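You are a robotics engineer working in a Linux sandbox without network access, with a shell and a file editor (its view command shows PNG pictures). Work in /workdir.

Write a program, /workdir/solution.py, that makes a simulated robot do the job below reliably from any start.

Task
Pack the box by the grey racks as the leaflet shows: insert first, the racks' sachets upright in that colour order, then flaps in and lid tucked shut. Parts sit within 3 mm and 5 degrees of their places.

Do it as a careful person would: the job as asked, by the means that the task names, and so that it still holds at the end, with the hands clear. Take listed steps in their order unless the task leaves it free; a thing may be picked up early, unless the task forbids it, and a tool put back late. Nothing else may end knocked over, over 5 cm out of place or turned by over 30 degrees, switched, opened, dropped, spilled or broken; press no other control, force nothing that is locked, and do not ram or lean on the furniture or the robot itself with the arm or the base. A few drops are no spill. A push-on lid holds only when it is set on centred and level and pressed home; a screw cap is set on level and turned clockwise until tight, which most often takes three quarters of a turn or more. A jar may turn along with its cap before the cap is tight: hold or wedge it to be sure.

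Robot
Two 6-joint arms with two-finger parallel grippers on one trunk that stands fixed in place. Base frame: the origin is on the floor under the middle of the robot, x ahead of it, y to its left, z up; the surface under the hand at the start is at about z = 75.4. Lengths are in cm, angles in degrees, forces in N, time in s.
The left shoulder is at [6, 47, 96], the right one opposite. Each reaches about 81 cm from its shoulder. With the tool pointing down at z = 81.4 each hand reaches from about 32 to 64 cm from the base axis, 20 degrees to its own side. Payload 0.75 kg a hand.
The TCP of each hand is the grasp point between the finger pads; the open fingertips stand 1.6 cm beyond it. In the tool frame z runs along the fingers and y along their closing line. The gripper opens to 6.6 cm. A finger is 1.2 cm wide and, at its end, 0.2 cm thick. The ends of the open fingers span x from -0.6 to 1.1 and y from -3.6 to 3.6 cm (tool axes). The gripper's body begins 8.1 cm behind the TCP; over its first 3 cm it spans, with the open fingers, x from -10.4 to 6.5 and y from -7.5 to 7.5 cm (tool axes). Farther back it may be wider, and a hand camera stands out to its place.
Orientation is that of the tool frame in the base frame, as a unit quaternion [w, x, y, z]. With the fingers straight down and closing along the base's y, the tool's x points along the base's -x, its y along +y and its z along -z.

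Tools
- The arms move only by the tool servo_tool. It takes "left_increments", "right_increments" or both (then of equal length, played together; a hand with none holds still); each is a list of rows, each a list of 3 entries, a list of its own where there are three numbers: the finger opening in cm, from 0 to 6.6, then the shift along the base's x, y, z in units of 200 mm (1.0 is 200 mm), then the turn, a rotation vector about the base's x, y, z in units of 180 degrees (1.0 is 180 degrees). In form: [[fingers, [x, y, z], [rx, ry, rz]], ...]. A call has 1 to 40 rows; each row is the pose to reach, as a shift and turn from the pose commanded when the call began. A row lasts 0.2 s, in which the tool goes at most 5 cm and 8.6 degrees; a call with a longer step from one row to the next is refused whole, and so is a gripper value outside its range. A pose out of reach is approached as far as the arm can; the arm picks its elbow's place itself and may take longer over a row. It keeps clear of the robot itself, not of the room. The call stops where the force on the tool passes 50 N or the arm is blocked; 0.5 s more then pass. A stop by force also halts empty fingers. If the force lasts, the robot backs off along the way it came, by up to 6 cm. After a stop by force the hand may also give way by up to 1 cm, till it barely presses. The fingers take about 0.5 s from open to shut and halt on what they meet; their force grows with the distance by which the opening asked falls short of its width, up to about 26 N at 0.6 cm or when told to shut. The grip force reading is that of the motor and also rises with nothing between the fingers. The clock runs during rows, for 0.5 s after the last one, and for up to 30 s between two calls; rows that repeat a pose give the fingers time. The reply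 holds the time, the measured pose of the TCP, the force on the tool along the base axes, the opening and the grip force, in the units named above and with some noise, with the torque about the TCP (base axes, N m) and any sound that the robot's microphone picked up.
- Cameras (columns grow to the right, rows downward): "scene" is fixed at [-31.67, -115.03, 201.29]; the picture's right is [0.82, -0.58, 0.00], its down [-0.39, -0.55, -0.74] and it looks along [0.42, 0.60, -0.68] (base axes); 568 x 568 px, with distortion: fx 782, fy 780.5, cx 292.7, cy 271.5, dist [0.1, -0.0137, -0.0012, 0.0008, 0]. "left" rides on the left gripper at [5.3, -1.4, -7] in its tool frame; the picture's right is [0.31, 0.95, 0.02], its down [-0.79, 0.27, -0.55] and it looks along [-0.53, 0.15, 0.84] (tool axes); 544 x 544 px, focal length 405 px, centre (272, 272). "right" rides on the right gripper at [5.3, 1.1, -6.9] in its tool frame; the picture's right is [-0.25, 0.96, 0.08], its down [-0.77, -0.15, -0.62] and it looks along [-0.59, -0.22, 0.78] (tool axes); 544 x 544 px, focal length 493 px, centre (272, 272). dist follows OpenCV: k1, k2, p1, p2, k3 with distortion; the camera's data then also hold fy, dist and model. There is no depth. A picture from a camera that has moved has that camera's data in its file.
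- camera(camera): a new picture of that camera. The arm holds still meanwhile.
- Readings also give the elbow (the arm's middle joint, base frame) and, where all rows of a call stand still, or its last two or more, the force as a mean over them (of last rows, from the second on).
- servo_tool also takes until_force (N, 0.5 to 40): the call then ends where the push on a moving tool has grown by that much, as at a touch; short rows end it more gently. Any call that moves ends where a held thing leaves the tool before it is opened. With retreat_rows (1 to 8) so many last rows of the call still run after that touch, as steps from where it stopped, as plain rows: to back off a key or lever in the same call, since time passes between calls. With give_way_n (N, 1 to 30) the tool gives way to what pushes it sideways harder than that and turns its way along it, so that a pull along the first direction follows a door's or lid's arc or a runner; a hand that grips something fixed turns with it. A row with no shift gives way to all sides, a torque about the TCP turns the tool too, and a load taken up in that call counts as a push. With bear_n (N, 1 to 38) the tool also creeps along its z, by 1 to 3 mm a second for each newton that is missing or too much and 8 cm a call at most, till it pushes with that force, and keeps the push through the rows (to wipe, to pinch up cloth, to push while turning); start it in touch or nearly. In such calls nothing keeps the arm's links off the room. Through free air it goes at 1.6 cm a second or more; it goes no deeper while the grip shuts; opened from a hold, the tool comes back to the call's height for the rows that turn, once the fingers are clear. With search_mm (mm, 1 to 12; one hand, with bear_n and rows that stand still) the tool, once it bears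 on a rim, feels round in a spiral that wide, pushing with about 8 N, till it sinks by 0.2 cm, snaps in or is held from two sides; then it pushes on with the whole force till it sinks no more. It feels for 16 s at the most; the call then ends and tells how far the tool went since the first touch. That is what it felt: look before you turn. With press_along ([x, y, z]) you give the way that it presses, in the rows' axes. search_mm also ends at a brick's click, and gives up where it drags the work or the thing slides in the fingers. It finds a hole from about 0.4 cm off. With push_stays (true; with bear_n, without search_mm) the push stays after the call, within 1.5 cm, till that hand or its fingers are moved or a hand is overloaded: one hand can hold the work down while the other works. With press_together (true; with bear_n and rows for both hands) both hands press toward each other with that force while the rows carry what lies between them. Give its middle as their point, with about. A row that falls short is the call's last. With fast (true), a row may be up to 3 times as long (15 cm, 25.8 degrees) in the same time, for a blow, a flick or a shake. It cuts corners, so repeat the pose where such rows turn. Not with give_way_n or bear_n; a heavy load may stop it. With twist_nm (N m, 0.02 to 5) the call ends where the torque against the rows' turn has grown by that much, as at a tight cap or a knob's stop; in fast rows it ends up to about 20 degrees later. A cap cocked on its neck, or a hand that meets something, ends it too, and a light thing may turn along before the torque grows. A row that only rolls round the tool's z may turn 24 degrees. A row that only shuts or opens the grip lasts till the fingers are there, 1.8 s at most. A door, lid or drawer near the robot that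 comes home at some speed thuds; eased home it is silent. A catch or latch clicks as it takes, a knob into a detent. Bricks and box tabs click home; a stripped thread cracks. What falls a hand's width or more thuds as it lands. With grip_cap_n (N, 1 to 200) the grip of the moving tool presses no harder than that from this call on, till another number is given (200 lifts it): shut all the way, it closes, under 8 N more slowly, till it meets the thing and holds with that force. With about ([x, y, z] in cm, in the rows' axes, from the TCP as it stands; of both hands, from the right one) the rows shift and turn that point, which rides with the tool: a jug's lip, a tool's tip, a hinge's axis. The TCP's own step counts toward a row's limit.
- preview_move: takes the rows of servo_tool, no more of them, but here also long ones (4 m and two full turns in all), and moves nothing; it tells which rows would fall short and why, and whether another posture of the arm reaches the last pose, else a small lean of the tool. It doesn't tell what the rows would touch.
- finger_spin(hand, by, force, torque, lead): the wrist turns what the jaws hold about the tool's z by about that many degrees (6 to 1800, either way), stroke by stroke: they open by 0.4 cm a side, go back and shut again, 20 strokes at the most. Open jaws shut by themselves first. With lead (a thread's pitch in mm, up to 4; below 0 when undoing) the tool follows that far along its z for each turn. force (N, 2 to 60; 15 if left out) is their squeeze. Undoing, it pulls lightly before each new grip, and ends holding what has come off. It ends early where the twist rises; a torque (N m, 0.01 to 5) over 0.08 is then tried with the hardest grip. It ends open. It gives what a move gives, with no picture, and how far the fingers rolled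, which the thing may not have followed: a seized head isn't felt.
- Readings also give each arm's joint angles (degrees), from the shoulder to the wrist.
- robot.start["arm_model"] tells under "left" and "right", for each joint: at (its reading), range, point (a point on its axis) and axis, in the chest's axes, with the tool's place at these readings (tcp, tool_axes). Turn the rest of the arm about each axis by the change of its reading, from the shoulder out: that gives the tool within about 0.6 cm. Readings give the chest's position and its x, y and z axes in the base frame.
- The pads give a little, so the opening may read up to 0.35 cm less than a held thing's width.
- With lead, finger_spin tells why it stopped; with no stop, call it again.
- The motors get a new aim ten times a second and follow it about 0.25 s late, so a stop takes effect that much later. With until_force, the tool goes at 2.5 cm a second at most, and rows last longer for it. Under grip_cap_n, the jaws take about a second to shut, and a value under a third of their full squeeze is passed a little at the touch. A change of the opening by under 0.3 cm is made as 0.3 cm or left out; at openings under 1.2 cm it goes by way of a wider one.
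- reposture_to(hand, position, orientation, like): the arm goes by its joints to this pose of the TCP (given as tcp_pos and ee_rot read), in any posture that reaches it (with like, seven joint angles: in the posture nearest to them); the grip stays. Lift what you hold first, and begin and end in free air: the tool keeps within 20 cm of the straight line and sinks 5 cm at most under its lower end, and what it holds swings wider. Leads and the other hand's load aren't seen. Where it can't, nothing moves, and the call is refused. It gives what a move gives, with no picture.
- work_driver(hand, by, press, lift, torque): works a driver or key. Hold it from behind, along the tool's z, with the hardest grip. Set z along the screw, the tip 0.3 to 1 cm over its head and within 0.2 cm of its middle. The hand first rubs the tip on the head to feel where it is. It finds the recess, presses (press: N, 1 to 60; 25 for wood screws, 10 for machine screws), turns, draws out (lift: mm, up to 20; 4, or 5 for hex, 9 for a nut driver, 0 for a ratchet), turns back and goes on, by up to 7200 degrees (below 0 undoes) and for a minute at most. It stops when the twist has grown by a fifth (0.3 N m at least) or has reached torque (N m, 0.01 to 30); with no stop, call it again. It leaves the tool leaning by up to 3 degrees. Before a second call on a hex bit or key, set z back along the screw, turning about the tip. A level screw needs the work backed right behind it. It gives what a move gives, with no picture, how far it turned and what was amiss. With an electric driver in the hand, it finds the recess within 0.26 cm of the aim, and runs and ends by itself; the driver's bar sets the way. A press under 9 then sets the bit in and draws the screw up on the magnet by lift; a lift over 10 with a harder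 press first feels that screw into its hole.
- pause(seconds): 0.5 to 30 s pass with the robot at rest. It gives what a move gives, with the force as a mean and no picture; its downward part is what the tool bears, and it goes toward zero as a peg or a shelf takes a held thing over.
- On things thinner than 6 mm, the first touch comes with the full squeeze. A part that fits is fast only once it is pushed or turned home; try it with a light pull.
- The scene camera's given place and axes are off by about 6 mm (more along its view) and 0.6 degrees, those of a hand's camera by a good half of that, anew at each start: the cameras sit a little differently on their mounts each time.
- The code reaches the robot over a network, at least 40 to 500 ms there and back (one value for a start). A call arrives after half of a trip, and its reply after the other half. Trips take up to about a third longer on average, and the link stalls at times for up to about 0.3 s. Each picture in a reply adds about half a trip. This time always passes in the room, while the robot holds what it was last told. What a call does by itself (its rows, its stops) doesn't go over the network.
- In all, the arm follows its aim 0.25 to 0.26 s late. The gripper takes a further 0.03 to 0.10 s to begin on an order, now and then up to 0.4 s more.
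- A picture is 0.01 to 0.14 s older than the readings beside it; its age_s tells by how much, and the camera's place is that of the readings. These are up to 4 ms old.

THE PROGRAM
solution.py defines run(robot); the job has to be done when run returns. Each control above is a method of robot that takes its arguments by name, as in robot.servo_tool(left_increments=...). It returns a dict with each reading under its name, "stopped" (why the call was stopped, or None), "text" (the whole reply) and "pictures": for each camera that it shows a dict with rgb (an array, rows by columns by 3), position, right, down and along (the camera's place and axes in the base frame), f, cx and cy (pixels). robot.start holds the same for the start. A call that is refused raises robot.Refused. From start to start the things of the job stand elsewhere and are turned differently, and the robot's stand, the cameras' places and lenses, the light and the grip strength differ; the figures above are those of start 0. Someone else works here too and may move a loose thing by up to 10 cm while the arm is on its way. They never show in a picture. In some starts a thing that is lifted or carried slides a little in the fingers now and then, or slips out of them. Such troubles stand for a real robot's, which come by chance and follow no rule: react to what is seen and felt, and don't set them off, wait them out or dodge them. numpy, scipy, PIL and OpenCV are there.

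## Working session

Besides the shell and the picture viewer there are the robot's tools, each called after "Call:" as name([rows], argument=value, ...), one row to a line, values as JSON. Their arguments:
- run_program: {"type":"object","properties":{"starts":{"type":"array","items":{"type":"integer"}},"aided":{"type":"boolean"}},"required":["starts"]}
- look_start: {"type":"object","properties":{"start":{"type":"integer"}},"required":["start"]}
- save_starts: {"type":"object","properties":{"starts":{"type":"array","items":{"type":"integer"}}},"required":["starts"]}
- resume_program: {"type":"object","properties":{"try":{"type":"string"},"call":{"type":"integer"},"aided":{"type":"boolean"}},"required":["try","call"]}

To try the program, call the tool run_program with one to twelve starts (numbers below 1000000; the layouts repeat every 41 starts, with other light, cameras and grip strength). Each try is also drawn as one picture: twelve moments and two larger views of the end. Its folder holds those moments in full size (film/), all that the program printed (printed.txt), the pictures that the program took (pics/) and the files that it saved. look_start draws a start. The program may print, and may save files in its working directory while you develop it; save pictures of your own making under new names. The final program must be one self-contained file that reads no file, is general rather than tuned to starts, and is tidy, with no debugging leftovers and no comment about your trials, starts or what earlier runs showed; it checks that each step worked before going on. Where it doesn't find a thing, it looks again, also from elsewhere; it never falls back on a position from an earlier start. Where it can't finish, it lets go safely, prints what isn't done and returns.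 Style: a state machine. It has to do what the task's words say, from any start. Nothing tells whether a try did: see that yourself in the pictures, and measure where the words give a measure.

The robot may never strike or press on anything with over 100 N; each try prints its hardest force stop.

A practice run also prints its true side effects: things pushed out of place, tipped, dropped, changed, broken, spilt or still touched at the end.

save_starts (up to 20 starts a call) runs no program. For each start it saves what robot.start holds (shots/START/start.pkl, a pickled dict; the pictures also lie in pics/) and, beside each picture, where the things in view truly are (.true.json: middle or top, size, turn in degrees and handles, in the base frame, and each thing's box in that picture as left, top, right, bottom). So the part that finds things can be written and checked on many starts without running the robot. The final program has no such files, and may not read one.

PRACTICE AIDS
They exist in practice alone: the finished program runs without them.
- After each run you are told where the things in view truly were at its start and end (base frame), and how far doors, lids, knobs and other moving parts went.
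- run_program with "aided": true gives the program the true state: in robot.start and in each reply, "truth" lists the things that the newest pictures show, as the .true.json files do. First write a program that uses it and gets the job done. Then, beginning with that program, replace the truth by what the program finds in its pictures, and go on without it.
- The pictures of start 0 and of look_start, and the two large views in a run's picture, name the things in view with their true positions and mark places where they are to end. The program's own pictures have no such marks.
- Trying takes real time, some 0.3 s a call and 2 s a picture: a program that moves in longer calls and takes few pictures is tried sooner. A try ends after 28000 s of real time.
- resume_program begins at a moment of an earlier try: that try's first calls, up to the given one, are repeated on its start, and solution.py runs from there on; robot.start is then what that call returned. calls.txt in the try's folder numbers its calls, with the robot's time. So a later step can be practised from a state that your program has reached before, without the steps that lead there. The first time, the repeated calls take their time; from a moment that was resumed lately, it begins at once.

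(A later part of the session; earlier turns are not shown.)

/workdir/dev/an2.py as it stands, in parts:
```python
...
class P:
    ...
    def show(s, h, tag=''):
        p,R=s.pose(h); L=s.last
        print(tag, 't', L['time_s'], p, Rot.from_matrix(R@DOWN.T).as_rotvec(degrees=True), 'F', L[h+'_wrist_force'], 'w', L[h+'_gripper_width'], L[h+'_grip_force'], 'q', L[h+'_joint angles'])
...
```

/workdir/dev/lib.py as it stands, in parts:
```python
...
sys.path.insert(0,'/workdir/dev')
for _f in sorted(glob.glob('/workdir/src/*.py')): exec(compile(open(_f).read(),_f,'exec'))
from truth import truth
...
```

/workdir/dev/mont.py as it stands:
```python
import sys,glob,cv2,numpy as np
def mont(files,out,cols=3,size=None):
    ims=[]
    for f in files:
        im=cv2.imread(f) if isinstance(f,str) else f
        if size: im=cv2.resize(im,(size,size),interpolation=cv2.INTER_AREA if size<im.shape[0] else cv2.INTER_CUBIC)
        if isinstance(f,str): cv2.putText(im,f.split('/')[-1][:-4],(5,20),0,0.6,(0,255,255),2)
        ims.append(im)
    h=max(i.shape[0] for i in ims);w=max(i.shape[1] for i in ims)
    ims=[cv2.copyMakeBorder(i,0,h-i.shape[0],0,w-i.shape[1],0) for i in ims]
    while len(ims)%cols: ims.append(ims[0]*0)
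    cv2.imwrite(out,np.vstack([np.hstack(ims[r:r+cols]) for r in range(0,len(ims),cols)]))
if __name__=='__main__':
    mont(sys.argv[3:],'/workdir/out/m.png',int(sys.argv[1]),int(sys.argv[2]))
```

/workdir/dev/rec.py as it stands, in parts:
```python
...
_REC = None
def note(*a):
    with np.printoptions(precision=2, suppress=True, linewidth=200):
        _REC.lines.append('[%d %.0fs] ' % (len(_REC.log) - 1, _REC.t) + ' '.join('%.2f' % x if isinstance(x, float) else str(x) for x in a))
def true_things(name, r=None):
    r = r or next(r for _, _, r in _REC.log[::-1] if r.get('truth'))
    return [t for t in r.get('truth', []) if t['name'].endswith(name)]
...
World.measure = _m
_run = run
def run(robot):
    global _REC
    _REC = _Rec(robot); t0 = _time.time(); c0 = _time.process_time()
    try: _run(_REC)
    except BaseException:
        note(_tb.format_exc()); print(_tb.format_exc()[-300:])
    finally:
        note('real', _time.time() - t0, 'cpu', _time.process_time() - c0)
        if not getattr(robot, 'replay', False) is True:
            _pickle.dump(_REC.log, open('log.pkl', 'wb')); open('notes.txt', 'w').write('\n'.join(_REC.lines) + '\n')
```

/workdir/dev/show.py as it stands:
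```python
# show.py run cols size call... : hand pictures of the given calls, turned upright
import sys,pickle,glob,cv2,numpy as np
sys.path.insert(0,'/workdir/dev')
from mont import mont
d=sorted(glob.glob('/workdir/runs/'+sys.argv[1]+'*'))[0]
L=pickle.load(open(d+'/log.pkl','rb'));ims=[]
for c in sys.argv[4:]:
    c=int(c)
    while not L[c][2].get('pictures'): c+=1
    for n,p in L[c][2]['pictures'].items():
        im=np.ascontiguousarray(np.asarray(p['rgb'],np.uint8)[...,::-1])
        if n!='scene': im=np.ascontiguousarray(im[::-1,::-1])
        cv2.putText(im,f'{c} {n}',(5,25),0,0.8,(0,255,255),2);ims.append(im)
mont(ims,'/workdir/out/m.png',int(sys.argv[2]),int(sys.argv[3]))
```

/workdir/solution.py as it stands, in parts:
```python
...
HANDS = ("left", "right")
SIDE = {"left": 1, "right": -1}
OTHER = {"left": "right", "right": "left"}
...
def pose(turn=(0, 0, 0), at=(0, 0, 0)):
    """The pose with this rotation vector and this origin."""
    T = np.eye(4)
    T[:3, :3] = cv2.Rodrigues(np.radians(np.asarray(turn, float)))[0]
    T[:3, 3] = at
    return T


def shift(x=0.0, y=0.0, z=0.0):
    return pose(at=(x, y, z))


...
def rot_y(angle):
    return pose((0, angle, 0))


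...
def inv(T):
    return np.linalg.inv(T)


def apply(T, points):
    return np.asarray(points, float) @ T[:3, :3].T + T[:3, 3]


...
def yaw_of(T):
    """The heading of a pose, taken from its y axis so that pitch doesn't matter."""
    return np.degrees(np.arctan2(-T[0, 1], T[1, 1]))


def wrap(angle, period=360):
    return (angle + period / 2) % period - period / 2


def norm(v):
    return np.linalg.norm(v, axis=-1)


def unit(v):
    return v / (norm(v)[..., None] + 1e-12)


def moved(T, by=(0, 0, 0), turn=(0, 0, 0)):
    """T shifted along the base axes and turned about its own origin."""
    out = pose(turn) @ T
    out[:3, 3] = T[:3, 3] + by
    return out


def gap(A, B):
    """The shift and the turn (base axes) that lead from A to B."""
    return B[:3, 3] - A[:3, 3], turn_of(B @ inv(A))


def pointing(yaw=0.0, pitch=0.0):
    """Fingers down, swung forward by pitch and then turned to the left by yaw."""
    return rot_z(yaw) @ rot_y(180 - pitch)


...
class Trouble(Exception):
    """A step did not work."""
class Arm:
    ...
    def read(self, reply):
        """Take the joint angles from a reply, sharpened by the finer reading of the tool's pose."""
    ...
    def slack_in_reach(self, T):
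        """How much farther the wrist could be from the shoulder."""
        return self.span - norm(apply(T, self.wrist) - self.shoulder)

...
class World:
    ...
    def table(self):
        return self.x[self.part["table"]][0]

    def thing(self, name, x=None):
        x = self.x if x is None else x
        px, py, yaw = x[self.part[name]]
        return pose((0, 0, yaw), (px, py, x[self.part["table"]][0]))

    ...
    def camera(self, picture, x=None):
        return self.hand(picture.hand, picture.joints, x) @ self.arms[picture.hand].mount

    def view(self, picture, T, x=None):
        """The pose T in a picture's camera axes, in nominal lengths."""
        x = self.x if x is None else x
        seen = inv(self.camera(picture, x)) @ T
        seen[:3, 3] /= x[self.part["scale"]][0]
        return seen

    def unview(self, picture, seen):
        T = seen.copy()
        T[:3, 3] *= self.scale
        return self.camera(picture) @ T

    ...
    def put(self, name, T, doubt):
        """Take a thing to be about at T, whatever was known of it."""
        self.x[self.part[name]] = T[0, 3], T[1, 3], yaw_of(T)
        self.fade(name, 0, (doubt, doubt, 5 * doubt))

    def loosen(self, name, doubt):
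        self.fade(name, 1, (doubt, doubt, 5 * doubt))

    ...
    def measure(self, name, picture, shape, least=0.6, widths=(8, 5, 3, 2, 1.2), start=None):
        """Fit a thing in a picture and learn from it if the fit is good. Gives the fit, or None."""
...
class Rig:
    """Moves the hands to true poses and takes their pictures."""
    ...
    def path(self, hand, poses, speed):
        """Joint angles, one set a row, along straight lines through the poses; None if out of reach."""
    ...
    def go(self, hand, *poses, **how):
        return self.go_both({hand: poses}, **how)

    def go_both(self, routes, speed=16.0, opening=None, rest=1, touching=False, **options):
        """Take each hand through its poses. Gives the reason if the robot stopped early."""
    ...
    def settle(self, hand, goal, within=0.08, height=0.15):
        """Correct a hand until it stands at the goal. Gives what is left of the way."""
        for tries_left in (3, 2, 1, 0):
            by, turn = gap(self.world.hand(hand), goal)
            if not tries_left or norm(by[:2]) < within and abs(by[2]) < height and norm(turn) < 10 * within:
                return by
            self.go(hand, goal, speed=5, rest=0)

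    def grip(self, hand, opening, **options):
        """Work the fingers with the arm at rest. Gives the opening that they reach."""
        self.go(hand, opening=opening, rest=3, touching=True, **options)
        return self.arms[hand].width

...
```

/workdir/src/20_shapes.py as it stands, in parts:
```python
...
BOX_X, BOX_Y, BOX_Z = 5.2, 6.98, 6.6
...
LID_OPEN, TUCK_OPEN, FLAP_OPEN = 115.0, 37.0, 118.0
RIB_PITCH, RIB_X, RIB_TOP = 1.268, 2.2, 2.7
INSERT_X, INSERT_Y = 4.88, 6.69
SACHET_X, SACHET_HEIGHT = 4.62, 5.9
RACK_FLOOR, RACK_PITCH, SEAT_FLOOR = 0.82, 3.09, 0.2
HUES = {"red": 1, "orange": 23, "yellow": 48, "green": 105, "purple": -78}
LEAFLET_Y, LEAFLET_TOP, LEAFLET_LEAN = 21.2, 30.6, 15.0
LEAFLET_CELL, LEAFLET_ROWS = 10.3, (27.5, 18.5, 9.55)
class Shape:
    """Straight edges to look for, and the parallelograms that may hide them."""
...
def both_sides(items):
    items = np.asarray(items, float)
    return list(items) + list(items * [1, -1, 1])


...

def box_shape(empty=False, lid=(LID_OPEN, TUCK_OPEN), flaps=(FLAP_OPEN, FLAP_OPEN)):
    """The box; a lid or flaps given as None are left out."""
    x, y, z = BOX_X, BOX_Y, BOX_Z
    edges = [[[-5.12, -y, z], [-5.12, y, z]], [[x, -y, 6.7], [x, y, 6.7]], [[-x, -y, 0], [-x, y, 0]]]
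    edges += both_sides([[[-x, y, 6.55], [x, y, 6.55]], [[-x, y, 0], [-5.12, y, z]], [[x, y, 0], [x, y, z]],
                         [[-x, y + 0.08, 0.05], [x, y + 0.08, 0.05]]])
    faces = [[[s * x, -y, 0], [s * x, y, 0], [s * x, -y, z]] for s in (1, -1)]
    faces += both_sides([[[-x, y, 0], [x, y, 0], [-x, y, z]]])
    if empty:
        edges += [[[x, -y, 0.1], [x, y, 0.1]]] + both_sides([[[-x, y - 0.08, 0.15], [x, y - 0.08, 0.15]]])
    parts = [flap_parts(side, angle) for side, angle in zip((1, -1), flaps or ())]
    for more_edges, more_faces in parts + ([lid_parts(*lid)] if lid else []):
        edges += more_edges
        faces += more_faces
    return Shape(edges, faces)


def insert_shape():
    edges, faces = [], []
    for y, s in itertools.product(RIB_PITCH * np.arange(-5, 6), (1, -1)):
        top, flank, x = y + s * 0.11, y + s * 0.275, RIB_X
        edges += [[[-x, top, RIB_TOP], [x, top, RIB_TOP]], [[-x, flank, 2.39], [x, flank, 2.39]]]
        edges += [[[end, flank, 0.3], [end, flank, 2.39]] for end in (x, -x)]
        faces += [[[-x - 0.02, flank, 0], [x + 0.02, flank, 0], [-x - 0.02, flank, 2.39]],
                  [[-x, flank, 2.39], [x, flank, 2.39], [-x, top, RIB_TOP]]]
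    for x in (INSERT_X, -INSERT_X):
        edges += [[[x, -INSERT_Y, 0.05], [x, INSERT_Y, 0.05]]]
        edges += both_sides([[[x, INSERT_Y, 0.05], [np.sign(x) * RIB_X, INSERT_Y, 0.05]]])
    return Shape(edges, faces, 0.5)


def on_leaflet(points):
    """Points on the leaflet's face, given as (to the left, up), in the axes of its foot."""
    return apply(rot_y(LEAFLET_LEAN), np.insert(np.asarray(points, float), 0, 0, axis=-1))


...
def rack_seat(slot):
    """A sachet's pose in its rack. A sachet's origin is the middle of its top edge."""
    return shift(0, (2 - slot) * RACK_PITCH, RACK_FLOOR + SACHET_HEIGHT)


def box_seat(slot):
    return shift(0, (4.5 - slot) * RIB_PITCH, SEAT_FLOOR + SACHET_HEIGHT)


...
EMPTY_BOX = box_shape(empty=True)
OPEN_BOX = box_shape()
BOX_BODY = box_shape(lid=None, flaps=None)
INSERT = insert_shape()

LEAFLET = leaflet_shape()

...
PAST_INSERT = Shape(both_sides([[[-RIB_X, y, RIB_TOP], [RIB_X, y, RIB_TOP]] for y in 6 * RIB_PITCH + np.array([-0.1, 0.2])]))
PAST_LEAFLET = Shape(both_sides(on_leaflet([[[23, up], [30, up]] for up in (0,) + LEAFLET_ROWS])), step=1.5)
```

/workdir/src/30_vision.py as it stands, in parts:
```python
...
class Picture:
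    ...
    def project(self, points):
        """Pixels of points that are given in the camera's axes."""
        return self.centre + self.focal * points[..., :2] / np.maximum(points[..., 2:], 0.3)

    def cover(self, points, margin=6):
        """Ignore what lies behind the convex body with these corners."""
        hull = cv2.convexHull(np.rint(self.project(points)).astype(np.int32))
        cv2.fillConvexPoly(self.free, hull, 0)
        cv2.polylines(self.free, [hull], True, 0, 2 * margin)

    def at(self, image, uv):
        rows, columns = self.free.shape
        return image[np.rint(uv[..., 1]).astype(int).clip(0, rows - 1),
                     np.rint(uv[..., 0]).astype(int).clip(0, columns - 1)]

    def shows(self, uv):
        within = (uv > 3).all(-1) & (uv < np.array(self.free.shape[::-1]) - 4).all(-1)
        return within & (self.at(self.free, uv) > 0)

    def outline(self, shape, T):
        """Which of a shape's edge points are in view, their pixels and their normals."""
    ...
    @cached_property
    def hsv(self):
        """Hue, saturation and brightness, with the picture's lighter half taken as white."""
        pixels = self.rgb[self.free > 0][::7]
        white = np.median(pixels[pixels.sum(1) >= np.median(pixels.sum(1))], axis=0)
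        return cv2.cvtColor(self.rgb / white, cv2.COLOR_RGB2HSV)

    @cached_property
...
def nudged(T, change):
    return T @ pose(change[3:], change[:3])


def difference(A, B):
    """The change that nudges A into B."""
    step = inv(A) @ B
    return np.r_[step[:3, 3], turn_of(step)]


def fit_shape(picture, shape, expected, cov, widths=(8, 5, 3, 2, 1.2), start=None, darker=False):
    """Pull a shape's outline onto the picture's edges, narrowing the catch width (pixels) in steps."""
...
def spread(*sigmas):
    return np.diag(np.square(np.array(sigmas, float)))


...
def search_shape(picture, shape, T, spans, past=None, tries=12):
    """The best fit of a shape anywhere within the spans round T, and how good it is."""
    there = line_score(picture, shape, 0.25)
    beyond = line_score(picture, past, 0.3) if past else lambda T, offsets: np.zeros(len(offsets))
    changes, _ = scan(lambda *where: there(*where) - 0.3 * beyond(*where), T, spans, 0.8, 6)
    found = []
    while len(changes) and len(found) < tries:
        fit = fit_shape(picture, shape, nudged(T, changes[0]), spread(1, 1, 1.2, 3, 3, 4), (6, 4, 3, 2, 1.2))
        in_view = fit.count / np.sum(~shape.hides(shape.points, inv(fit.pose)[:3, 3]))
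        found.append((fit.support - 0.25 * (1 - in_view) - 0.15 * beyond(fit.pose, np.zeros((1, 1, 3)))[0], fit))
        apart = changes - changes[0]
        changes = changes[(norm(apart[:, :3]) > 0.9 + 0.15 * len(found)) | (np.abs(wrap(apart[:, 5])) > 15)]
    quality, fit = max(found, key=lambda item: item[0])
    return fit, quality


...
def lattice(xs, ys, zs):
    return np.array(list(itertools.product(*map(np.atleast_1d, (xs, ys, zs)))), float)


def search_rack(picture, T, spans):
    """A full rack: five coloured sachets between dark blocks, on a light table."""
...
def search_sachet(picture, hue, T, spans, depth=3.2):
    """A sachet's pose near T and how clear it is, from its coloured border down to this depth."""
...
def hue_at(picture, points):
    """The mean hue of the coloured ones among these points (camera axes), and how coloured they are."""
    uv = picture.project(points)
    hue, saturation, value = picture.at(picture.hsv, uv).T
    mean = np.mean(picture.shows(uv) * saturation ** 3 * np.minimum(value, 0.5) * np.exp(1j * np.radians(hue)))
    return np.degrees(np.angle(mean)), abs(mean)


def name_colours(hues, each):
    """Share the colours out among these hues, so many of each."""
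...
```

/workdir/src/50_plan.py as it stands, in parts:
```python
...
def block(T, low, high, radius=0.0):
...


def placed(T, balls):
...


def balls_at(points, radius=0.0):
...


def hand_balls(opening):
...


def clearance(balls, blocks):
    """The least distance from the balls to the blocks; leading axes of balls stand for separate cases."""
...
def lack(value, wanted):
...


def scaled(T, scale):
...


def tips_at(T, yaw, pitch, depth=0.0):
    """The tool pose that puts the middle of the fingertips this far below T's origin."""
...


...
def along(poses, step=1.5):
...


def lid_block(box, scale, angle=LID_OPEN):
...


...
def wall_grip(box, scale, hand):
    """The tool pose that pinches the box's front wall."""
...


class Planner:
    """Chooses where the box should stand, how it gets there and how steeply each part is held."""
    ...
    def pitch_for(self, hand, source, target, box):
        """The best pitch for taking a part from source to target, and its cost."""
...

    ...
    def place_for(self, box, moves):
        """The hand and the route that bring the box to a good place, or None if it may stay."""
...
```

```bash
cd /workdir && cat > src/60_scene.py <<'EOF'


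# ---------------------------------------------------------------- the scene

@dataclass
class Sighting:
    """A pose as a camera saw it, so that it gains from all that is learnt of the arm later."""
    hand: str
    joints: np.ndarray
    seen: np.ndarray


@dataclass(eq=False)
class Sachet:
    hand: str
    hue: float
    sighting: Sighting
    colour: str = None
    slot: int = None
    in_rack: bool = True
    packed: bool = False


OCTAHEDRON = 1.25 * np.vstack([np.eye(3), -np.eye(3)])


class Scene:
    """Knows where everything is, looks at it and takes the hands safely past it."""

    def __init__(self, rig):
        self.rig, self.world = rig, rig.world
        self.racks, self.sachets, self.known = {}, [], set()
        self.leaflet = self.insert_in_box = None
        self.loads = {hand: np.zeros((0, 4)) for hand in HANDS}
        self.shapes = {"box": EMPTY_BOX, "insert": INSERT}
        self.lid = LID_OPEN

    @property
    def box(self):
        return self.world.thing("box")

    def in_box(self, T):
        return self.box @ scaled(T, self.world.scale)

    def where(self, sighting, height=0.0):
        """A sighting as an upright pose at this nominal height."""
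        T = self.world.unview(sighting, sighting.seen)
        return pose((0, 0, yaw_of(T)), (*T[:2, 3], self.world.table + height * self.world.scale))

    def top_of(self, sachet):
        return self.where(sachet.sighting, RACK_FLOOR + SACHET_HEIGHT)

    def leaflet_foot(self):
        """The leaflet's pose and its own scale, which follows from its standing on the table."""
        eye, T = self.world.camera(self.leaflet)[:3, 3], self.world.unview(self.leaflet, self.leaflet.seen)
        stretch = (eye[2] - self.world.table) / (eye[2] - T[2, 3])
        return pose((0, 0, yaw_of(T)), eye + stretch * (T[:3, 3] - eye)), stretch * self.world.scale

    # -- what is in the way

    def leaflet_block(self):
        foot, scale = self.leaflet_foot()
        return block(foot @ rot_y(LEAFLET_LEAN), (0, -LEAFLET_Y * scale, 0), (4, LEAFLET_Y * scale, LEAFLET_TOP * scale))

    def part_blocks(self, headroom=0.0):
        """The racks and the parts that stand outside the box."""
        blocks = [block(self.where(rack), (-4, -7.8, 0), (4, 7.8, 3)) for rack in self.racks.values()]
        blocks += [block(self.top_of(sachet), (-4.7, -0.3, -6), (4.7, 0.3, headroom))
                   for sachet in self.sachets if sachet.in_rack]
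        if "insert" in self.known:
            blocks.append(block(self.world.thing("insert"), (-5, -6.8, 0), (5, 6.8, 2.8 + headroom)))
        return blocks

    def obstacles(self, hand):
        other, scale = OTHER[hand], self.world.scale
        blocks = self.part_blocks() + [block(shift(z=self.world.table), (0, -90, -9), (90, 90, 0))]
        blocks += [block(shift(*ball[:3]), (0, 0, 0), (0, 0, 0), ball[3] + 1)
                   for ball in placed(self.world.hand(other), self.balls(other))]
        if self.leaflet:
            blocks.append(self.leaflet_block())
        if "box" in self.known:
            blocks += [block(self.box, scale * np.array([-5.3, -8.2, 0]), scale * np.array([5.3, 8.2, 8.8])),
                       lid_block(self.box, scale, self.lid)]
        else:
            blocks.append(block(shift(z=self.world.table), (28, -20, 0), (70, 25, 18)))
        return blocks

    def balls(self, hand):
        return np.vstack([hand_balls(self.rig.arms[hand].width), self.loads[hand]])

    def travel(self, hand, goal, *then, **how):
        """Take a hand to the goal by the clearest of several ways, then straight through further poses."""
        here, arm, balls, blocks = self.world.hand(hand), self.rig.arms[hand], self.balls(hand), self.obstacles(hand)
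        pitch = -np.degrees(np.arcsin((here[2, 0] + goal[2, 0]) / 2))
        middle = shift(*(here[:3, 3] + goal[:3, 3]) / 2) @ pointing((yaw_of(here) + yaw_of(goal)) / 2, pitch)
        routes = [[middle, goal]]
        for rise, back in itertools.product((0, 4, 9, 15), (0, 6, 12)):
            top = max(here[2, 3], goal[2, 3]) + rise
            routes.append([moved(T, (x, 0, top - T[2, 3])) for T, x in ((here, 0), (middle, -back), (goal, 0))] + [goal])

        def cost(route):
            way = along([here] + route)
            room = clearance(np.array([placed(T, balls) for T in way]), blocks)
            return lack(room, 1.6).sum() + 0.03 * len(way) + 10 * lack(min(map(arm.slack_in_reach, way)), 0.7)

        for route in sorted(routes, key=cost)[:4]:
            if self.rig.path(hand, route, 16) is not None:
                if cost(route) > 3: note('  TIGHT travel', hand, float(cost(route)))  #D
                return self.rig.go(hand, *route, *then, **how)
        raise Trouble(f"the {hand} hand finds no way")

    def park(self, hand):
        y = self.where(self.racks[hand])[1, 3] + SIDE[hand] * 8
        self.travel(hand, shift(25, y, 104) @ pointing(0, 0), opening=6.6)

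    # -- looking

    def aimed(self, hand, target, distance, heading, pitch):
        """The tool pose whose camera sees the target between the fingertips, along this heading."""
        eye = self.rig.arms[hand].mount[:3, 3]
        ray = unit([0.9, 0, 1.6] - eye)
        x, y, _ = apply(pointing(0, pitch), ray)
        turn = pointing(heading - np.degrees(np.arctan2(y, x)), pitch)
        return shift(*target - apply(turn, eye + distance * ray)) @ turn

    def face(self, hand, target, views, avoid=()):
        """Take the first of the views (distance, heading, pitch) that has room and is within reach."""
        blocks, arm = self.obstacles(hand) + list(avoid), self.rig.arms[hand]
        poses = [self.aimed(hand, target, *view) for view in views]
        costs = [lack(clearance(placed(T, hand_balls(6.6)), blocks), 2) + lack(arm.slack_in_reach(T), 2) + 0.02 * i
                 for i, T in enumerate(poses)]
        if min(costs) > 2.5:
            raise Trouble(f"the {hand} hand has no room for a view")
        self.travel(hand, poses[np.argmin(costs)], opening=6.6)

    def look(self, hand):
        """A picture in which the other hand is masked."""
        picture, other = self.rig.look(hand), OTHER[hand]
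        T = inv(self.world.camera(picture)) @ self.world.hand(other)
        for ball in placed(T, hand_balls(self.rig.arms[other].width)):
            if ball[2] > 2 * ball[3]:
                picture.cover(ball[:3] + ball[3] * OCTAHEDRON)
        return picture

    def spot(self, name, picture, reach=0.0, turn=40):
        """Learn a thing's place from a picture, searching within reach if it isn't where it was."""
        world, shape = self.world, self.shapes[name]
        if name == "box" and name in self.known and world.measure(name, picture, shape, 0.74 if reach else 0.6):
            return True
        if not reach:
            return False
        fit, quality = search_shape(picture, shape, world.view(picture, world.thing(name)),
                                    (reach, reach, 0, 0, 0, turn), PAST_INSERT if name == "insert" else None)
        note('  search', name, float(quality))  #D
        if quality < 0.66:
            return False
        if name not in self.known or not world.measure(name, picture, shape, fit.support - 0.06, (3, 2, 1.2), fit.pose):
            world.put(name, world.unview(picture, fit.pose), 3)
            return name not in self.known or bool(world.measure(name, picture, shape, 0.66, (3, 2, 1.2), fit.pose))
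        return True

    def locate(self, name, hand, distance=27, heading=0, pitch=-5):
        """Look at the box or the insert until it is where it was expected, in the middle of the picture."""
        height, misses = 7 if name == "box" else 1.5, 0
        for _ in range(6):
            before = self.world.thing(name)
            aside = [(0, 0), (0, 0), (0, 8), (0, -8), (-8, 0), (8, 0)][misses]
            views = itertools.product(distance + 7 * bool(misses) + np.array([0, 4, -3, 8]),
                                      heading - SIDE[hand] * np.array([0, 25, 50]), pitch + np.array([0, 10, 20, 30]))
            self.face(hand, before[:3, 3] + (*aside, height), views)
            if not self.spot(name, self.look(hand), 12):
                misses += 1
            elif norm(gap(before, self.world.thing(name))[0]) < 2.5 and not misses:
                return self.world.thing(name)
            else:
                misses = 0
        raise Trouble(f"the {name} can't be seen")

    def find_rack(self, hand):
        for x, y in ((27, 21), (27, 31), (27, 10), (35, 21), (20, 21), (34, 32), (34, 10)):
            self.travel(hand, shift(x, SIDE[hand] * y, 106) @ pointing(0, -8))
            picture = self.look(hand)
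            below = self.world.view(picture, shift(x + 12, SIDE[hand] * y, self.world.table))
            seen, quality = search_rack(picture, below, (15, 12, 0, 0, 0, 45))
            note('  rack', hand, float(quality))  #D
            if quality > 0.7:
                self.racks[hand] = Sighting(hand, picture.joints, seen)
                return
        raise Trouble(f"the {hand} rack can't be found")

    def find(self, name, hands, guess):
        """Search for the box or the insert round a guess until two pictures agree."""
        world, turn = self.world, 180 if name == "box" else 90
        for aside, hand in itertools.product(((0, 0), (-6, 0), (6, 0), (0, 8), (0, -8)), hands):
            world.put(name, shift(*guess + (*aside, 0)), 3)
            self.park(OTHER[hand])
            for distance in (36, 30, 33):
                before = world.thing(name)
                views = itertools.product((distance, distance + 5), (0, -SIDE[hand] * 30), (-5, 8, 20))
                self.face(hand, before[:3, 3] + (0, 0, 5 if name == "box" else 1), views)
                if not self.spot(name, self.look(hand), 12, turn):
                    break
                by, turned = gap(before, world.thing(name))
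                if distance != 36 and norm(by) < 2 and abs(wrap(turned[2], 2 * turn)) < 8:
                    self.known.add(name)
                    return hand
        raise Trouble(f"the {name} can't be found")

    def find_sachets(self, hand):
        """The five sachets of a rack, seen at a slant so that their faces show."""
        for heading, pitch in ((55, 5), (70, 12), (40, 15)):
            rack = self.where(self.racks[hand])
            views = itertools.product((29, 33), yaw_of(rack) + SIDE[hand] * heading * np.array([-1, -0.7, 1]), [pitch])
            self.face(hand, rack[:3, 3] + (0, 0, 4), views)
            picture, found = self.look(hand), []
            seen, _ = search_rack(picture, self.world.view(picture, rack), (10, 10, 0, 0, 0, 20))
            self.racks[hand] = Sighting(hand, picture.joints, seen)
            for slot, out in enumerate((0.5, 0, 0, 0, -0.5)):
                seat, spans = seen @ rack_seat(slot) @ shift(y=out), (2.7, 1.1 + abs(out), 0, 0, 0, 8)
                T, quality = max((search_sachet(picture, hue, seat, spans) for hue in HUES.values()), key=lambda m: m[1])
                hue, _ = hue_at(picture, apply(T, lattice(np.linspace(-4, 4, 30), 0, [-0.25, -0.45])))
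                note('  sachet', hand, slot, float(quality), float(hue)); mark(picture, T)  #D
                if quality > 0.2:
                    found.append(Sachet(hand, hue, Sighting(hand, picture.joints, T)))
            if len(found) == 5:
                return found
        raise Trouble(f"the {hand} rack doesn't show five sachets")

    def read_leaflet(self):
        """The colour order, from the icons in the corners of the leaflet's steps 3 to 7."""
        icons = np.array([[(1 - step % 4) * LEAFLET_CELL + 1.15, LEAFLET_ROWS[step // 4] - 1] for step in range(2, 7)])
        window = lattice(np.arange(-0.9, 1, 0.07), np.arange(-0.9, 1, 0.07), 0)[:, :2]
        guess, hues = shift(*self.where(self.racks["right"])[:3, 3] + (10, -10, 0)), {}
        for heading, pitch in ((0, 35), (-10, 40), (10, 30), (-20, 35), (15, 42), (0, 28)):
            unread = [i for i in range(5) if i not in hues]
            foot = self.leaflet_foot()[0] if self.leaflet else guess
            target = apply(foot, on_leaflet(icons[unread].mean(0) * [0.8, 1] - [0, 5]))
            self.face("right", target, [(distance, heading, pitch) for distance in (38, 34, 42)])
            picture = self.look("right")
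            fit, quality = search_shape(picture, LEAFLET, self.world.view(picture, foot), (7, 12, 3, 0, 0, 12), PAST_LEAFLET)
            note('  leaflet', float(quality)); mark(picture, fit.pose, LEAFLET)  #D
            if quality < 0.62:
                continue
            self.leaflet = Sighting("right", picture.joints, fit.pose)
            for i in unread:
                points = apply(fit.pose, on_leaflet(icons[i] + window))
                if picture.shows(picture.project(points)).all():
                    hues[i] = icon_hue(picture, points)
            if len(hues) == 5:
                note('  icons', np.array([hues[i] for i in range(5)]))  #D
                return name_colours([hues[i] for i in range(5)], 1)
        raise Trouble("the leaflet can't be read")
EOF
cat >> src/30_vision.py <<'EOF'


def icon_hue(picture, points):
    """The hue of a small coloured mark that lies among these points (camera axes) on a pale ground."""
    pixels = picture.at(picture.rgb, picture.project(points)) / picture.white
    chroma = np.log(pixels + 0.1) - np.log(pixels + 0.1).mean(1, keepdims=True)
    mark = pixels[np.argsort(norm(chroma - np.median(chroma, axis=0)))[-len(points) // 25:]].mean(0)
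    return cv2.cvtColor(mark[None, None], cv2.COLOR_RGB2HSV)[0, 0, 0]
EOF
python3 - <<'EOF'
s=open('src/30_vision.py').read()
s=s.replace('''    def hsv(self):
        """Hue, saturation and brightness, with the picture's lighter half taken as white."""
        pixels = self.rgb[self.free > 0][::7]
        white = np.median(pixels[pixels.sum(1) >= np.median(pixels.sum(1))], axis=0)
        return cv2.cvtColor(self.rgb / white, cv2.COLOR_RGB2HSV)
''','''    def white(self):
        """The colour of the picture's lighter half."""
        pixels = self.rgb[self.free > 0][::7]
        return np.median(pixels[pixels.sum(1) >= np.median(pixels.sum(1))], axis=0)

    @cached_property
    def hsv(self):
        return cv2.cvtColor(self.rgb / self.white, cv2.COLOR_RGB2HSV)
''')
open('src/30_vision.py','w').write(s)
EOF
cat > src/70_job.py <<'EOF'


# ---------------------------------------------------------------- the job

GRIP_CAP = 9


class Job:
    """The state machine. Each state is a method that gives the name of the next one."""

    def __init__(self, robot):
        self.rig = Rig(robot)
        self.world, self.scene = self.rig.world, Scene(self.rig)
        self.sachet = self.grip = None

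    def move(self, hand, *poses, **how):
        stopped = self.rig.go(hand, *poses, **how)
        if stopped:
            raise Trouble(f"the {hand} hand was stopped: {stopped}")

    def planner(self):
        scene = self.scene
        front = min(scene.where(rack)[0, 3] for rack in scene.racks.values()) - 4
        return Planner(self.rig.arms, self.world.scale, scene.leaflet_block(), scene.part_blocks(headroom=9), front)

    def insert_top(self):
        T = self.world.thing("insert")
        return pose((0, 0, wrap(yaw_of(T) + 25, 180) - 25), T[:3, 3] + (0, 0, RIB_TOP * self.world.scale))

    def seat(self, sachet):
        """The pose in which a sachet is to end."""
        x, y, _ = self.scene.insert_in_box[:3, 3]
        return self.scene.in_box(pose((0, 0, yaw_of(self.scene.insert_in_box)), (x / 2, y, 0)) @ box_seat(sachet.slot))

    def survey(self):
        scene = self.scene
        self.rig.go_both({hand: [shift(27, SIDE[hand] * 21, 106) @ pointing(0, -8)] for hand in HANDS}, opening=6.6)
        for hand in HANDS:
            scene.find_rack(hand)
        order = scene.read_leaflet()
        left, right = (scene.where(scene.racks[hand])[:3, 3] for hand in HANDS)
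        first = scene.find("box", HANDS[::-1], (left + right) / 2 + (7, 0, 0))
        for hand in (first, OTHER[first]):
            scene.locate("box", hand, 26, -SIDE[hand] * 10, -8)
            scene.locate("box", hand, 27, -SIDE[hand] * 65, 22)
            scene.park(hand)
        scene.find("insert", ["left"], left + (14, 0, 0))
        scene.sachets = scene.find_sachets("left") + scene.find_sachets("right")
        for sachet, colour in zip(scene.sachets, name_colours([sachet.hue for sachet in scene.sachets], 2)):
            sachet.colour = colour
        scene.sachets.sort(key=lambda sachet: order.index(sachet.colour))
        for slot, sachet in enumerate(scene.sachets):
            sachet.slot = slot
        note(order, [s.colour[0] + s.hand[0] for s in scene.sachets])  #D
        return "place_box"

    def place_box(self):
        """Slide the box to where both hands reach into it."""
        scene, scale = self.scene, self.world.scale
        moves = [(sachet.hand, scene.top_of(sachet), scaled(box_seat(sachet.slot), scale))
                 for sachet in scene.sachets if not sachet.packed]
        if "insert" in scene.known:
            moves.append(("left", self.insert_top(), shift(z=RIB_TOP)))
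        plan = self.planner().place_for(scene.box, moves)
        if plan:
            hand, route = plan
            note('  plan', hand, route[-1][:2, 3], float(yaw_of(route[-1])))  #D
            before = scene.box
            scene.park(OTHER[hand])
            if norm(gap(before, scene.locate("box", hand))[0]) > 1:
                return "place_box"
            grips = [wall_grip(T, scale, hand) for T in [scene.box] + route]
            scene.travel(hand, moved(grips[0], (0, 0, 5)), opening=3)
            self.move(hand, grips[0], speed=6)
            self.rig.settle(hand, grips[0], 0.3, 0.2)
            self.rig.grip(hand, 0, grip_cap_n=GRIP_CAP)
            self.move(hand, *[moved(T, (0, 0, 0.3)) for T in grips], speed=6)
            self.move(hand, grips[-1], speed=4)
            self.rig.grip(hand, 3)
            self.move(hand, moved(grips[-1], (0, 0, 6)))
            self.world.put("box", route[-1], 1)
            scene.locate("box", hand)
            scene.park(hand)
        return "next_part"

    def next_part(self):
        if self.scene.insert_in_box is None:
            return "take_insert"
        self.sachet = next((sachet for sachet in self.scene.sachets if not sachet.packed), None)
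        return "take_sachet" if self.sachet else "fold_flaps"

    def take_insert(self):
        """Grip the insert across its five middle ribs."""
        scene, world, scale = self.scene, self.world, self.world.scale
        scene.locate("insert", "left", 24, yaw_of(self.insert_top()))
        pitch, _ = self.planner().pitch_for("left", self.insert_top(), scene.in_box(shift(z=RIB_TOP)), scene.box)
        span = (4 * RIB_PITCH + 0.55) * scale
        scene.travel("left", tips_at(self.insert_top() @ shift(-2.5), 0, pitch, -2.5), opening=span + 0.35)
        if not world.measure("insert", scene.look("left"), INSERT, 0.65, (12, 8, 5, 3, 2)):
            raise Trouble("the insert isn't under the hand")
        above = tips_at(self.insert_top(), 0, pitch, -0.7)
        self.move("left", above, speed=5)
        self.rig.settle("left", above)
        self.move("left", tips_at(self.insert_top(), 0, pitch, RIB_BITE), speed=3)
        width = self.rig.grip("left", 0, grip_cap_n=GRIP_CAP)
        note('  width', float(width), float(span))  #D
        if abs(width - span + 0.1) > 0.45:
            raise Trouble("the fingers missed the insert's ribs")
        self.grip = inv(world.hand("left")) @ self.insert_top() @ shift(z=-RIB_TOP * scale)
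        scene.known.discard("insert")
        scene.loads["left"] = placed(self.grip, balls_at(lattice(np.linspace(-5, 5, 4), np.linspace(-6.8, 6.8, 5), 0)))
        self.move("left", moved(world.hand("left"), (0, 0, 10.5)), speed=8)
        return "set_insert"

    def watch(self, hand, T, tool):
        """Turn a hand's camera on the pose T from the box's side, clear of the other hand at the pose tool."""
        avoid = [block(shift(*ball[:3]), (0, 0, -8), (0, 0, 3), ball[3]) for ball in placed(tool, BODY_BALLS)]
        views = [(distance, yaw_of(self.scene.box) - SIDE[hand] * heading, pitch)
                 for heading in (82, 70, 58, 46, 35) for pitch in (32, 22) for distance in (26, 30)]
        self.scene.face(hand, T[:3, 3], views, avoid)

    def set_insert(self):
        scene, world = self.scene, self.world

        def holding(height, back=0.0):
            return scene.in_box(shift(back, 0, height)) @ inv(self.grip)

        self.watch("right", scene.in_box(shift(z=7.5)), holding(7.5))
        if not scene.spot("box", scene.look("right"), 12):
            raise Trouble("the box can't be seen")
        scene.travel("left", holding(10.5))
        for height in (9.4, 7.4):
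            self.move("left", holding(height), speed=5)
            self.rig.settle("left", holding(height))
            for hand, doubt in (("left", spread(0.2, 0.15, 0.2, 1, 3, 1)), ("right", spread(0.15, 0.05, 0.15, 0.5, 1, 0.5))):
                picture = scene.look(hand)
                fit = fit_shape(picture, INSERT, world.view(picture, world.hand("left") @ self.grip), doubt, (6, 4, 3, 2, 1.5))
                note('  held', hand, float(fit.support), fit.change); mark(picture, fit.pose, INSERT)  #D
                picture.cover(apply(fit.pose, np.vstack([lattice([-INSERT_X, INSERT_X], [-INSERT_Y, INSERT_Y], 0),
                                                         lattice([-RIB_X, RIB_X], [-INSERT_Y, INSERT_Y], RIB_TOP)])))
                scene.spot("box", picture)
                if fit.support > 0.6:
                    self.grip = inv(world.hand("left")) @ world.unview(picture, fit.pose)
                elif hand == "left":
                    raise Trouble("the insert isn't in the hand")
            compare(self, 'insert', world.hand("left") @ self.grip @ shift(z=1.35))  #D
        self.rig.settle("left", holding(7.3, 0.12))
        self.move("left", holding(5.8, 0.12), holding(4), holding(0.3), speed=3)
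        self.rig.settle("left", holding(0.25), 0.15)
        scene.look("right"); compare(self, 'insert', world.hand("left") @ self.grip @ shift(z=1.35))  #D
        self.rig.grip("left", (4 * RIB_PITCH + 0.55) * world.scale + 0.4)
        scene.loads["left"] = np.zeros((0, 4))
        self.move("left", moved(world.hand("left"), (0, 0, 2)), speed=3, rest=0)
        self.move("left", moved(world.hand("left"), (0, 0, 8)))
        return "check_insert"

    def check_insert(self):
        scene, world = self.scene, self.world
        scene.shapes["box"] = OPEN_BOX
        scene.face("left", scene.in_box(shift(z=4))[:3, 3],
                   itertools.product((24, 27, 21), [yaw_of(scene.box)], (-15, -8, 0)))
        picture = scene.look("left")
        world.loosen("box", 0.2)
        if not scene.spot("box", picture, 12):
            raise Trouble("the box can't be seen")
        floor = world.view(picture, scene.in_box(shift(z=0.1)))
        fit = fit_shape(picture, RIBS, floor, spread(0.15, 0.15, 0.1, 0.5, 0.5, 1), (4, 3, 2, 1.2))
        note('  insert in box', float(fit.support), fit.change); mark(picture, fit.pose, RIBS)  #D
        compare(self, 'insert', world.unview(picture, fit.pose) @ shift(z=1.35))  #D
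        if fit.support < 0.6:
            raise Trouble("the insert doesn't lie in the box")
        scene.insert_in_box = nudged(np.eye(4), fit.change)
        return "next_part"

    def sight_sachet(self, sachet, views, spans):
        scene, hand = self.scene, sachet.hand
        top = scene.top_of(sachet)
        scene.face(hand, top[:3, 3] - (0, 0, 1), [(d, yaw_of(top) + heading, p) for d, heading, p in views])
        picture = scene.look(hand)
        T, quality = search_sachet(picture, sachet.hue, self.world.view(picture, top), spans)
        note('  sight', float(quality), difference(self.world.view(picture, top), T)); mark(picture, T)  #D
        if quality < 0.2:
            raise Trouble(f"a {sachet.colour} sachet isn't where it was")
        sachet.sighting = Sighting(hand, picture.joints, T)

    def take_sachet(self):
        scene, world, sachet, hand = self.scene, self.world, self.sachet, self.sachet.hand
        pitch, _ = self.planner().pitch_for(hand, scene.top_of(sachet), self.seat(sachet), scene.box)
        if norm(gap(world.hand(OTHER[hand]), scene.box)[0][:2]) < 14:
            scene.park(OTHER[hand])
        slants = [(d, SIDE[hand] * heading, 8) for heading in (-55, -40, 55) for d in (22, 26)]
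        self.sight_sachet(sachet, slants, (2, 1.2, 0, 0, 0, 6))
        self.sight_sachet(sachet, itertools.product((17, 21, 25), [-SIDE[hand] * 15], (5, 15)), (0, 0.9, 0, 0, 0, 4))
        hover = moved(self.seat(sachet), (0, 0, SACHET_HOVER))
        self.watch(OTHER[hand], hover @ shift(z=-4.5), tips_at(hover, 0, pitch, SACHET_BITE))
        top = scene.top_of(sachet)
        scene.travel(hand, tips_at(top, 0, pitch, -2.5), opening=2)
        self.move(hand, tips_at(top, 0, pitch, -0.6), speed=5, rest=0)
        self.move(hand, tips_at(top, 0, pitch, SACHET_BITE), speed=4)
        self.rig.settle(hand, tips_at(top, 0, pitch, SACHET_BITE), 0.12, 0.2)
        width = self.rig.grip(hand, 0, grip_cap_n=GRIP_CAP)
        note('  pitch', pitch, 'width', float(width))  #D
        self.grip, sachet.in_rack = inv(world.hand(hand)) @ top, False
        scene.loads[hand] = placed(self.grip, balls_at(lattice(np.linspace(-4.7, 4.7, 5), 0, [0, -3, -6]), 0.2))
        self.move(hand, moved(world.hand(hand), (0, 0, 3)), speed=5, rest=0)
        self.move(hand, moved(world.hand(hand), (0, 0, SACHET_CARRY - 3.8)), speed=12, rest=0)
        return "set_sachet"

    def set_sachet(self):
        scene, world, sachet, hand = self.scene, self.world, self.sachet, self.sachet.hand

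        def holding(height):
            return moved(self.seat(sachet), (0, 0, height)) @ inv(self.grip)

        scene.travel(hand, holding(SACHET_CARRY), speed=12)
        for _ in range(3):
            self.move(hand, holding(SACHET_HOVER), speed=5)
            picture = scene.look(hand); mark(picture, world.view(picture, scene.box), OPEN_BOX); mark(picture, world.view(picture, world.hand(hand) @ self.grip))  #D
            picture = scene.look(OTHER[hand])
            held = world.view(picture, world.hand(hand) @ self.grip)
            T, quality = search_sachet(picture, sachet.hue, held, (2, 0, 1.2, 0, 12, 0), SACHET_HEIGHT)
            note('  held', float(quality), difference(held, T)); mark(picture, T)  #D
            if quality < 0.2:
                raise Trouble(f"the {sachet.colour} sachet isn't in the hand")
            picture.cover(apply(T, lattice([-SACHET_X, SACHET_X], 0, [0, -SACHET_HEIGHT])))
            if not scene.spot("box", picture, 12):
                raise Trouble("the box can't be seen")
            change = difference(world.hand(hand) @ self.grip, world.unview(picture, T)) * [1, 0, 1, 0, 1, 0]
            self.grip = nudged(self.grip, change)
            compare(self, 'sachet', world.hand(hand) @ self.grip @ shift(z=-2.95 * world.scale))  #D
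            if norm(change[:3]) < 0.8 and abs(change[4]) < 3:
                break
        self.rig.settle(hand, holding(SACHET_HOVER - 0.3), 0.15, 0.3)
        self.move(hand, holding(3.3), speed=5)
        self.rig.settle(hand, holding(3.2), 0.08, 0.3)
        self.move(hand, holding(0.2), speed=3)
        scene.look(OTHER[hand]); compare(self, 'sachet', world.hand(hand) @ self.grip @ shift(z=-2.95 * world.scale))  #D
        self.rig.grip(hand, 0.8)
        scene.loads[hand] = np.zeros((0, 4))
        self.move(hand, moved(world.hand(hand), (0, 0, 2)), speed=4, rest=0)
        self.move(hand, moved(world.hand(hand), (0, 0, 5)), rest=0)
        return "check_sachet"

    def check_sachet(self):
        scene, world, sachet, hand = self.scene, self.world, self.sachet, self.sachet.hand
        world.loosen("box", 0.05)
        picture = scene.look(OTHER[hand])
        scene.spot("box", picture, 12)
        seat = world.view(picture, self.seat(sachet))
        T, quality = search_sachet(picture, sachet.hue, seat, (0.6, 0.5, 0, 0, 0, 0), 1.0)
        note('  seated', float(quality), difference(seat, T)); mark(picture, T)  #D
        compare(self, 'sachet', self.seat(sachet) @ shift(z=-2.95 * world.scale))  #D
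        sachet.packed = True
        return "next_part"

    def fold_flaps(self):
        self.scene.park("right"); self.scene.locate("box", "left", 24, yaw_of(self.scene.box), -12)  #D
        self.scene.park("left")  #D
        return "done"

    def run(self, state="survey"):
        while state != "done":
            snapshot(self, state)  #D
            state = getattr(self, state)()
        snapshot(self, state)  #D


def run(robot):
    Job(robot).run()
EOF
cat >> src/20_shapes.py <<'EOF'
RIBS = insert_shape(in_box=True)
EOF
python3 - <<'EOF'
s=open('src/20_shapes.py').read()
s=s.replace("def insert_shape():","def insert_shape(in_box=False):")
s=s.replace('''    return Shape(edges, faces, 0.5)''','''    return Shape(edges, faces + (BOX_WALLS if in_box else []), 0.5)''')
s=s.replace('''    faces = [[[s * x, -y, 0], [s * x, y, 0], [s * x, -y, z]] for s in (1, -1)]
    faces += both_sides([[[-x, y, 0], [x, y, 0], [-x, y, z]]])
''','''    faces = list(BOX_WALLS)
''')
s=s.replace('''def box_shape(''','''BOX_WALLS = [np.multiply(wall, [BOX_X * side, BOX_Y * side, BOX_Z]) for side in (1, -1)
             for wall in ([[1, -1, 0], [1, 1, 0], [1, -1, 1]], [[-1, 1, 0], [1, 1, 0], [-1, 1, 1]])]


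def box_shape(''')
s=s.replace("RIBS = insert_shape(in_box=True)\n","").replace("INSERT = insert_shape()\n","INSERT = insert_shape()\nRIBS = insert_shape(in_box=True)\n")
open('src/20_shapes.py','w').write(s)
s=open('dev/rec.py').read()
s=s.replace("    return f\nWorld.measure","    if f: mark(picture, f.pose, a[0])\n    return f\nWorld.measure")
s=s.replace("_run = run\n",'''import io as _io, base64 as _b64, zlib as _zl
_c = [[x, 0, z] for x, z in ((-SACHET_X, 0), (SACHET_X, 0), (SACHET_X, -5.9), (-SACHET_X, -5.9))]
_SACH = Shape([[_c[i], _c[(i + 1) % 4]] for i in range(4)], step=.3)
def mark(picture, T, shape=_SACH):
    r = next(r for _, k, r in _REC.log[::-1] if k.get('camera') == picture.hand)
    r.setdefault('marks', []).append(picture.outline(shape, T)[1])
def compare(job, name, T):
    rs = [r for _, _, r in _REC.log[::-1] if r.get('truth')]
    if not rs: return
    b = next(t for r in rs for t in true_things('variety box', r)); k = b['size'][0] / 14
    B = pose((0, 0, b['yaw'] + 90), b['centre']) @ shift(z=-3.3 * k)
    mine = apply(inv(job.scene.box), T[:3, 3]); c = [apply(inv(B), t['centre']) for t in true_things(name, rs[0])]
    note('  CMP', name, 'mine', mine, 'true-mine', min(c, key=lambda c: norm(c - mine)) - mine if c else None)
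class _P(_pickle.Pickler):
    def persistent_id(s, o):
        if o is _REC: return '_REC'
        if isinstance(o, type) and globals().get(o.__name__) is o and o is not Rotation: return o.__name__
class _U(_pickle.Unpickler):
    def persistent_load(s, n): return globals()[n]
_SNAPS = {}
def snapshot(job, state):
    f = _io.BytesIO(); _P(f).dump(job); _SNAPS[len(_REC.log) - 1] = (state, f.getvalue())
    if state != 'next_part': note('==', state, *([job.sachet.slot, job.sachet.hand] if job.sachet else []))
_RESUME = None
def _resume(robot):
    job = _U(_io.BytesIO(_zl.decompress(_b64.b64decode(_RESUME[1])))).load(); job.run(_RESUME[0])
_run = _resume if _RESUME else run
''')
s=s.replace("_pickle.dump(_REC.log, open('log.pkl', 'wb'));","_pickle.dump(_REC.log, open('log.pkl', 'wb')); _pickle.dump(_SNAPS, open('snaps.pkl', 'wb'));")
open('dev/rec.py','w').write(s)
s=open('dev/show.py').read()
s=s.replace("        if n!='scene'","        for j,m in enumerate(L[c][2].get('marks',[])):\n            for u in m: cv2.circle(im,tuple(np.rint(u*8).astype(int).tolist()),7,[(0,255,0),(255,255,0),(255,0,255)][j%3],-1,cv2.LINE_AA,3)\n        if n!='scene'")
open('dev/show.py','w').write(s)
EOF
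cat > dev/build.py <<'EOF'
# build.py [final] | [extra.py ...] [resume RUN CALL [STATE]]
import sys,glob,pickle,zlib,base64
a=sys.argv[1:];s=''.join(open(f).read() for f in sorted(glob.glob('/workdir/src/*.py')))
if a[:1]==['final']: s=''.join(l for l in s.splitlines(True) if not l.rstrip().endswith('#D'))
else:
    while a and a[0].endswith('.py'): s+='\n\n'+open(a.pop(0)).read()
    r=open('/workdir/dev/rec.py').read()
    if a:
        st,b=pickle.load(open(glob.glob('/workdir/runs/'+a[1]+'*')[0]+'/snaps.pkl','rb'))[int(a[2])]
        r=r.replace('_RESUME = None','_RESUME = (%r, %r)'%((a[3:]+[st])[0],base64.b64encode(zlib.compress(b))))
    s+=r
compile(s,'solution.py','exec');open('/workdir/solution.py','w').write(s)
EOF
python3 dev/build.py; python3 -m pyflakes solution.py 2>&1 | head
```

```text
python3.13: No module named pyflakes
```

Call:
run_program(starts=[25], aided=true)

```text
start 25: the program ran to its end; ended at 554 s after 364 calls; force stops 0; side effects: none; picture: runs/012_start25/film.png
truly, at the start (base frame, cm): variety box middle [40.2, 0.7, 79.0], turned -93.0 degrees; slotted insert middle [50.6, 18.2, 77.1], turned -110.0 degrees; orange sachet middle [37.3, -18.9, 79.5]; orange sachet middle [33.7, 15.9, 79.5]; lemon sachet middle [38.1, -24.9, 79.5]; lemon sachet middle [33.1, 18.9, 79.5]; apple sachet middle [34.4, 13.0, 79.5]; apple sachet middle [31.7, 24.8, 79.5]; berry sachet middle [37.2, -15.8, 79.5]; berry sachet middle [37.2, -12.8, 79.5]; grape sachet middle [37.3, -21.9, 79.5]; grape sachet middle [32.4, 21.9, 79.5]; variety box left dust flap middle [40.9, 8.1, 83.3], turned to 118.0 degrees (shut 0.0, open 150.0); variety box right dust flap middle [40.0, -6.6, 83.3], turned to 118.0 degrees (shut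 0.0, open 150.0); variety box tuck flap middle [49.3, 0.2, 92.3], turned to 62.0 degrees (shut 10.0, open 80.0); variety box lid middle [47.4, 0.3, 87.0], turned to 115.0 degrees (shut 0.0, open 115.0)
truly, at the end (base frame, cm): variety box middle [37.4, -0.4, 79.0], turned -89.0 degrees; slotted insert middle [37.3, -0.5, 77.3], turned -89.0 degrees; orange sachet middle [37.3, 3.6, 79.0]; orange sachet middle [37.2, 5.0, 79.0]; lemon sachet middle [37.3, 1.1, 79.0]; lemon sachet middle [37.5, 2.5, 79.0]; apple sachet middle [37.7, -1.2, 79.0]; apple sachet middle [37.2, 0.0, 79.0]; berry sachet middle [37.5, -3.6, 79.0]; berry sachet middle [37.7, -2.4, 79.0]; grape sachet middle [37.2, -6.0, 79.0]; grape sachet middle [37.6, -4.8, 79.0]; sachet rack middle [33.1, 18.9, 77.2], turned -77.0 degrees; sachet rack middle [37.3, -18.9, 77.2], turned -89.0 degrees; variety box right dust flap middle [37.8, -7.8, 83.3], turned to 118.0 degrees (shut 0.0, open 150.0); variety box left dust flap middle [37.6, 7.0, 83.3], turned to 118.0 degrees (shut 0.0, open 150.0)
truly, parts that move: variety box left dust flap turns from 0 (shut) to 150 (open) degrees: 118 at the start, 118 to 118 on the way, 118 at the end; variety box right dust flap turns from 0 (shut) to 150 (open) degrees: 118 at the start, 118 to 118 on the way, 118 at the end; variety box tuck flap turns from 10 (shut) to 80 (open) degrees: 62 at the start, 62 to 62 on the way, 62 at the end; variety box lid turns from 0 (shut) to 115 (open) degrees: 115 at the start, 115 to 115.3 on the way, 115.3 at the end
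```

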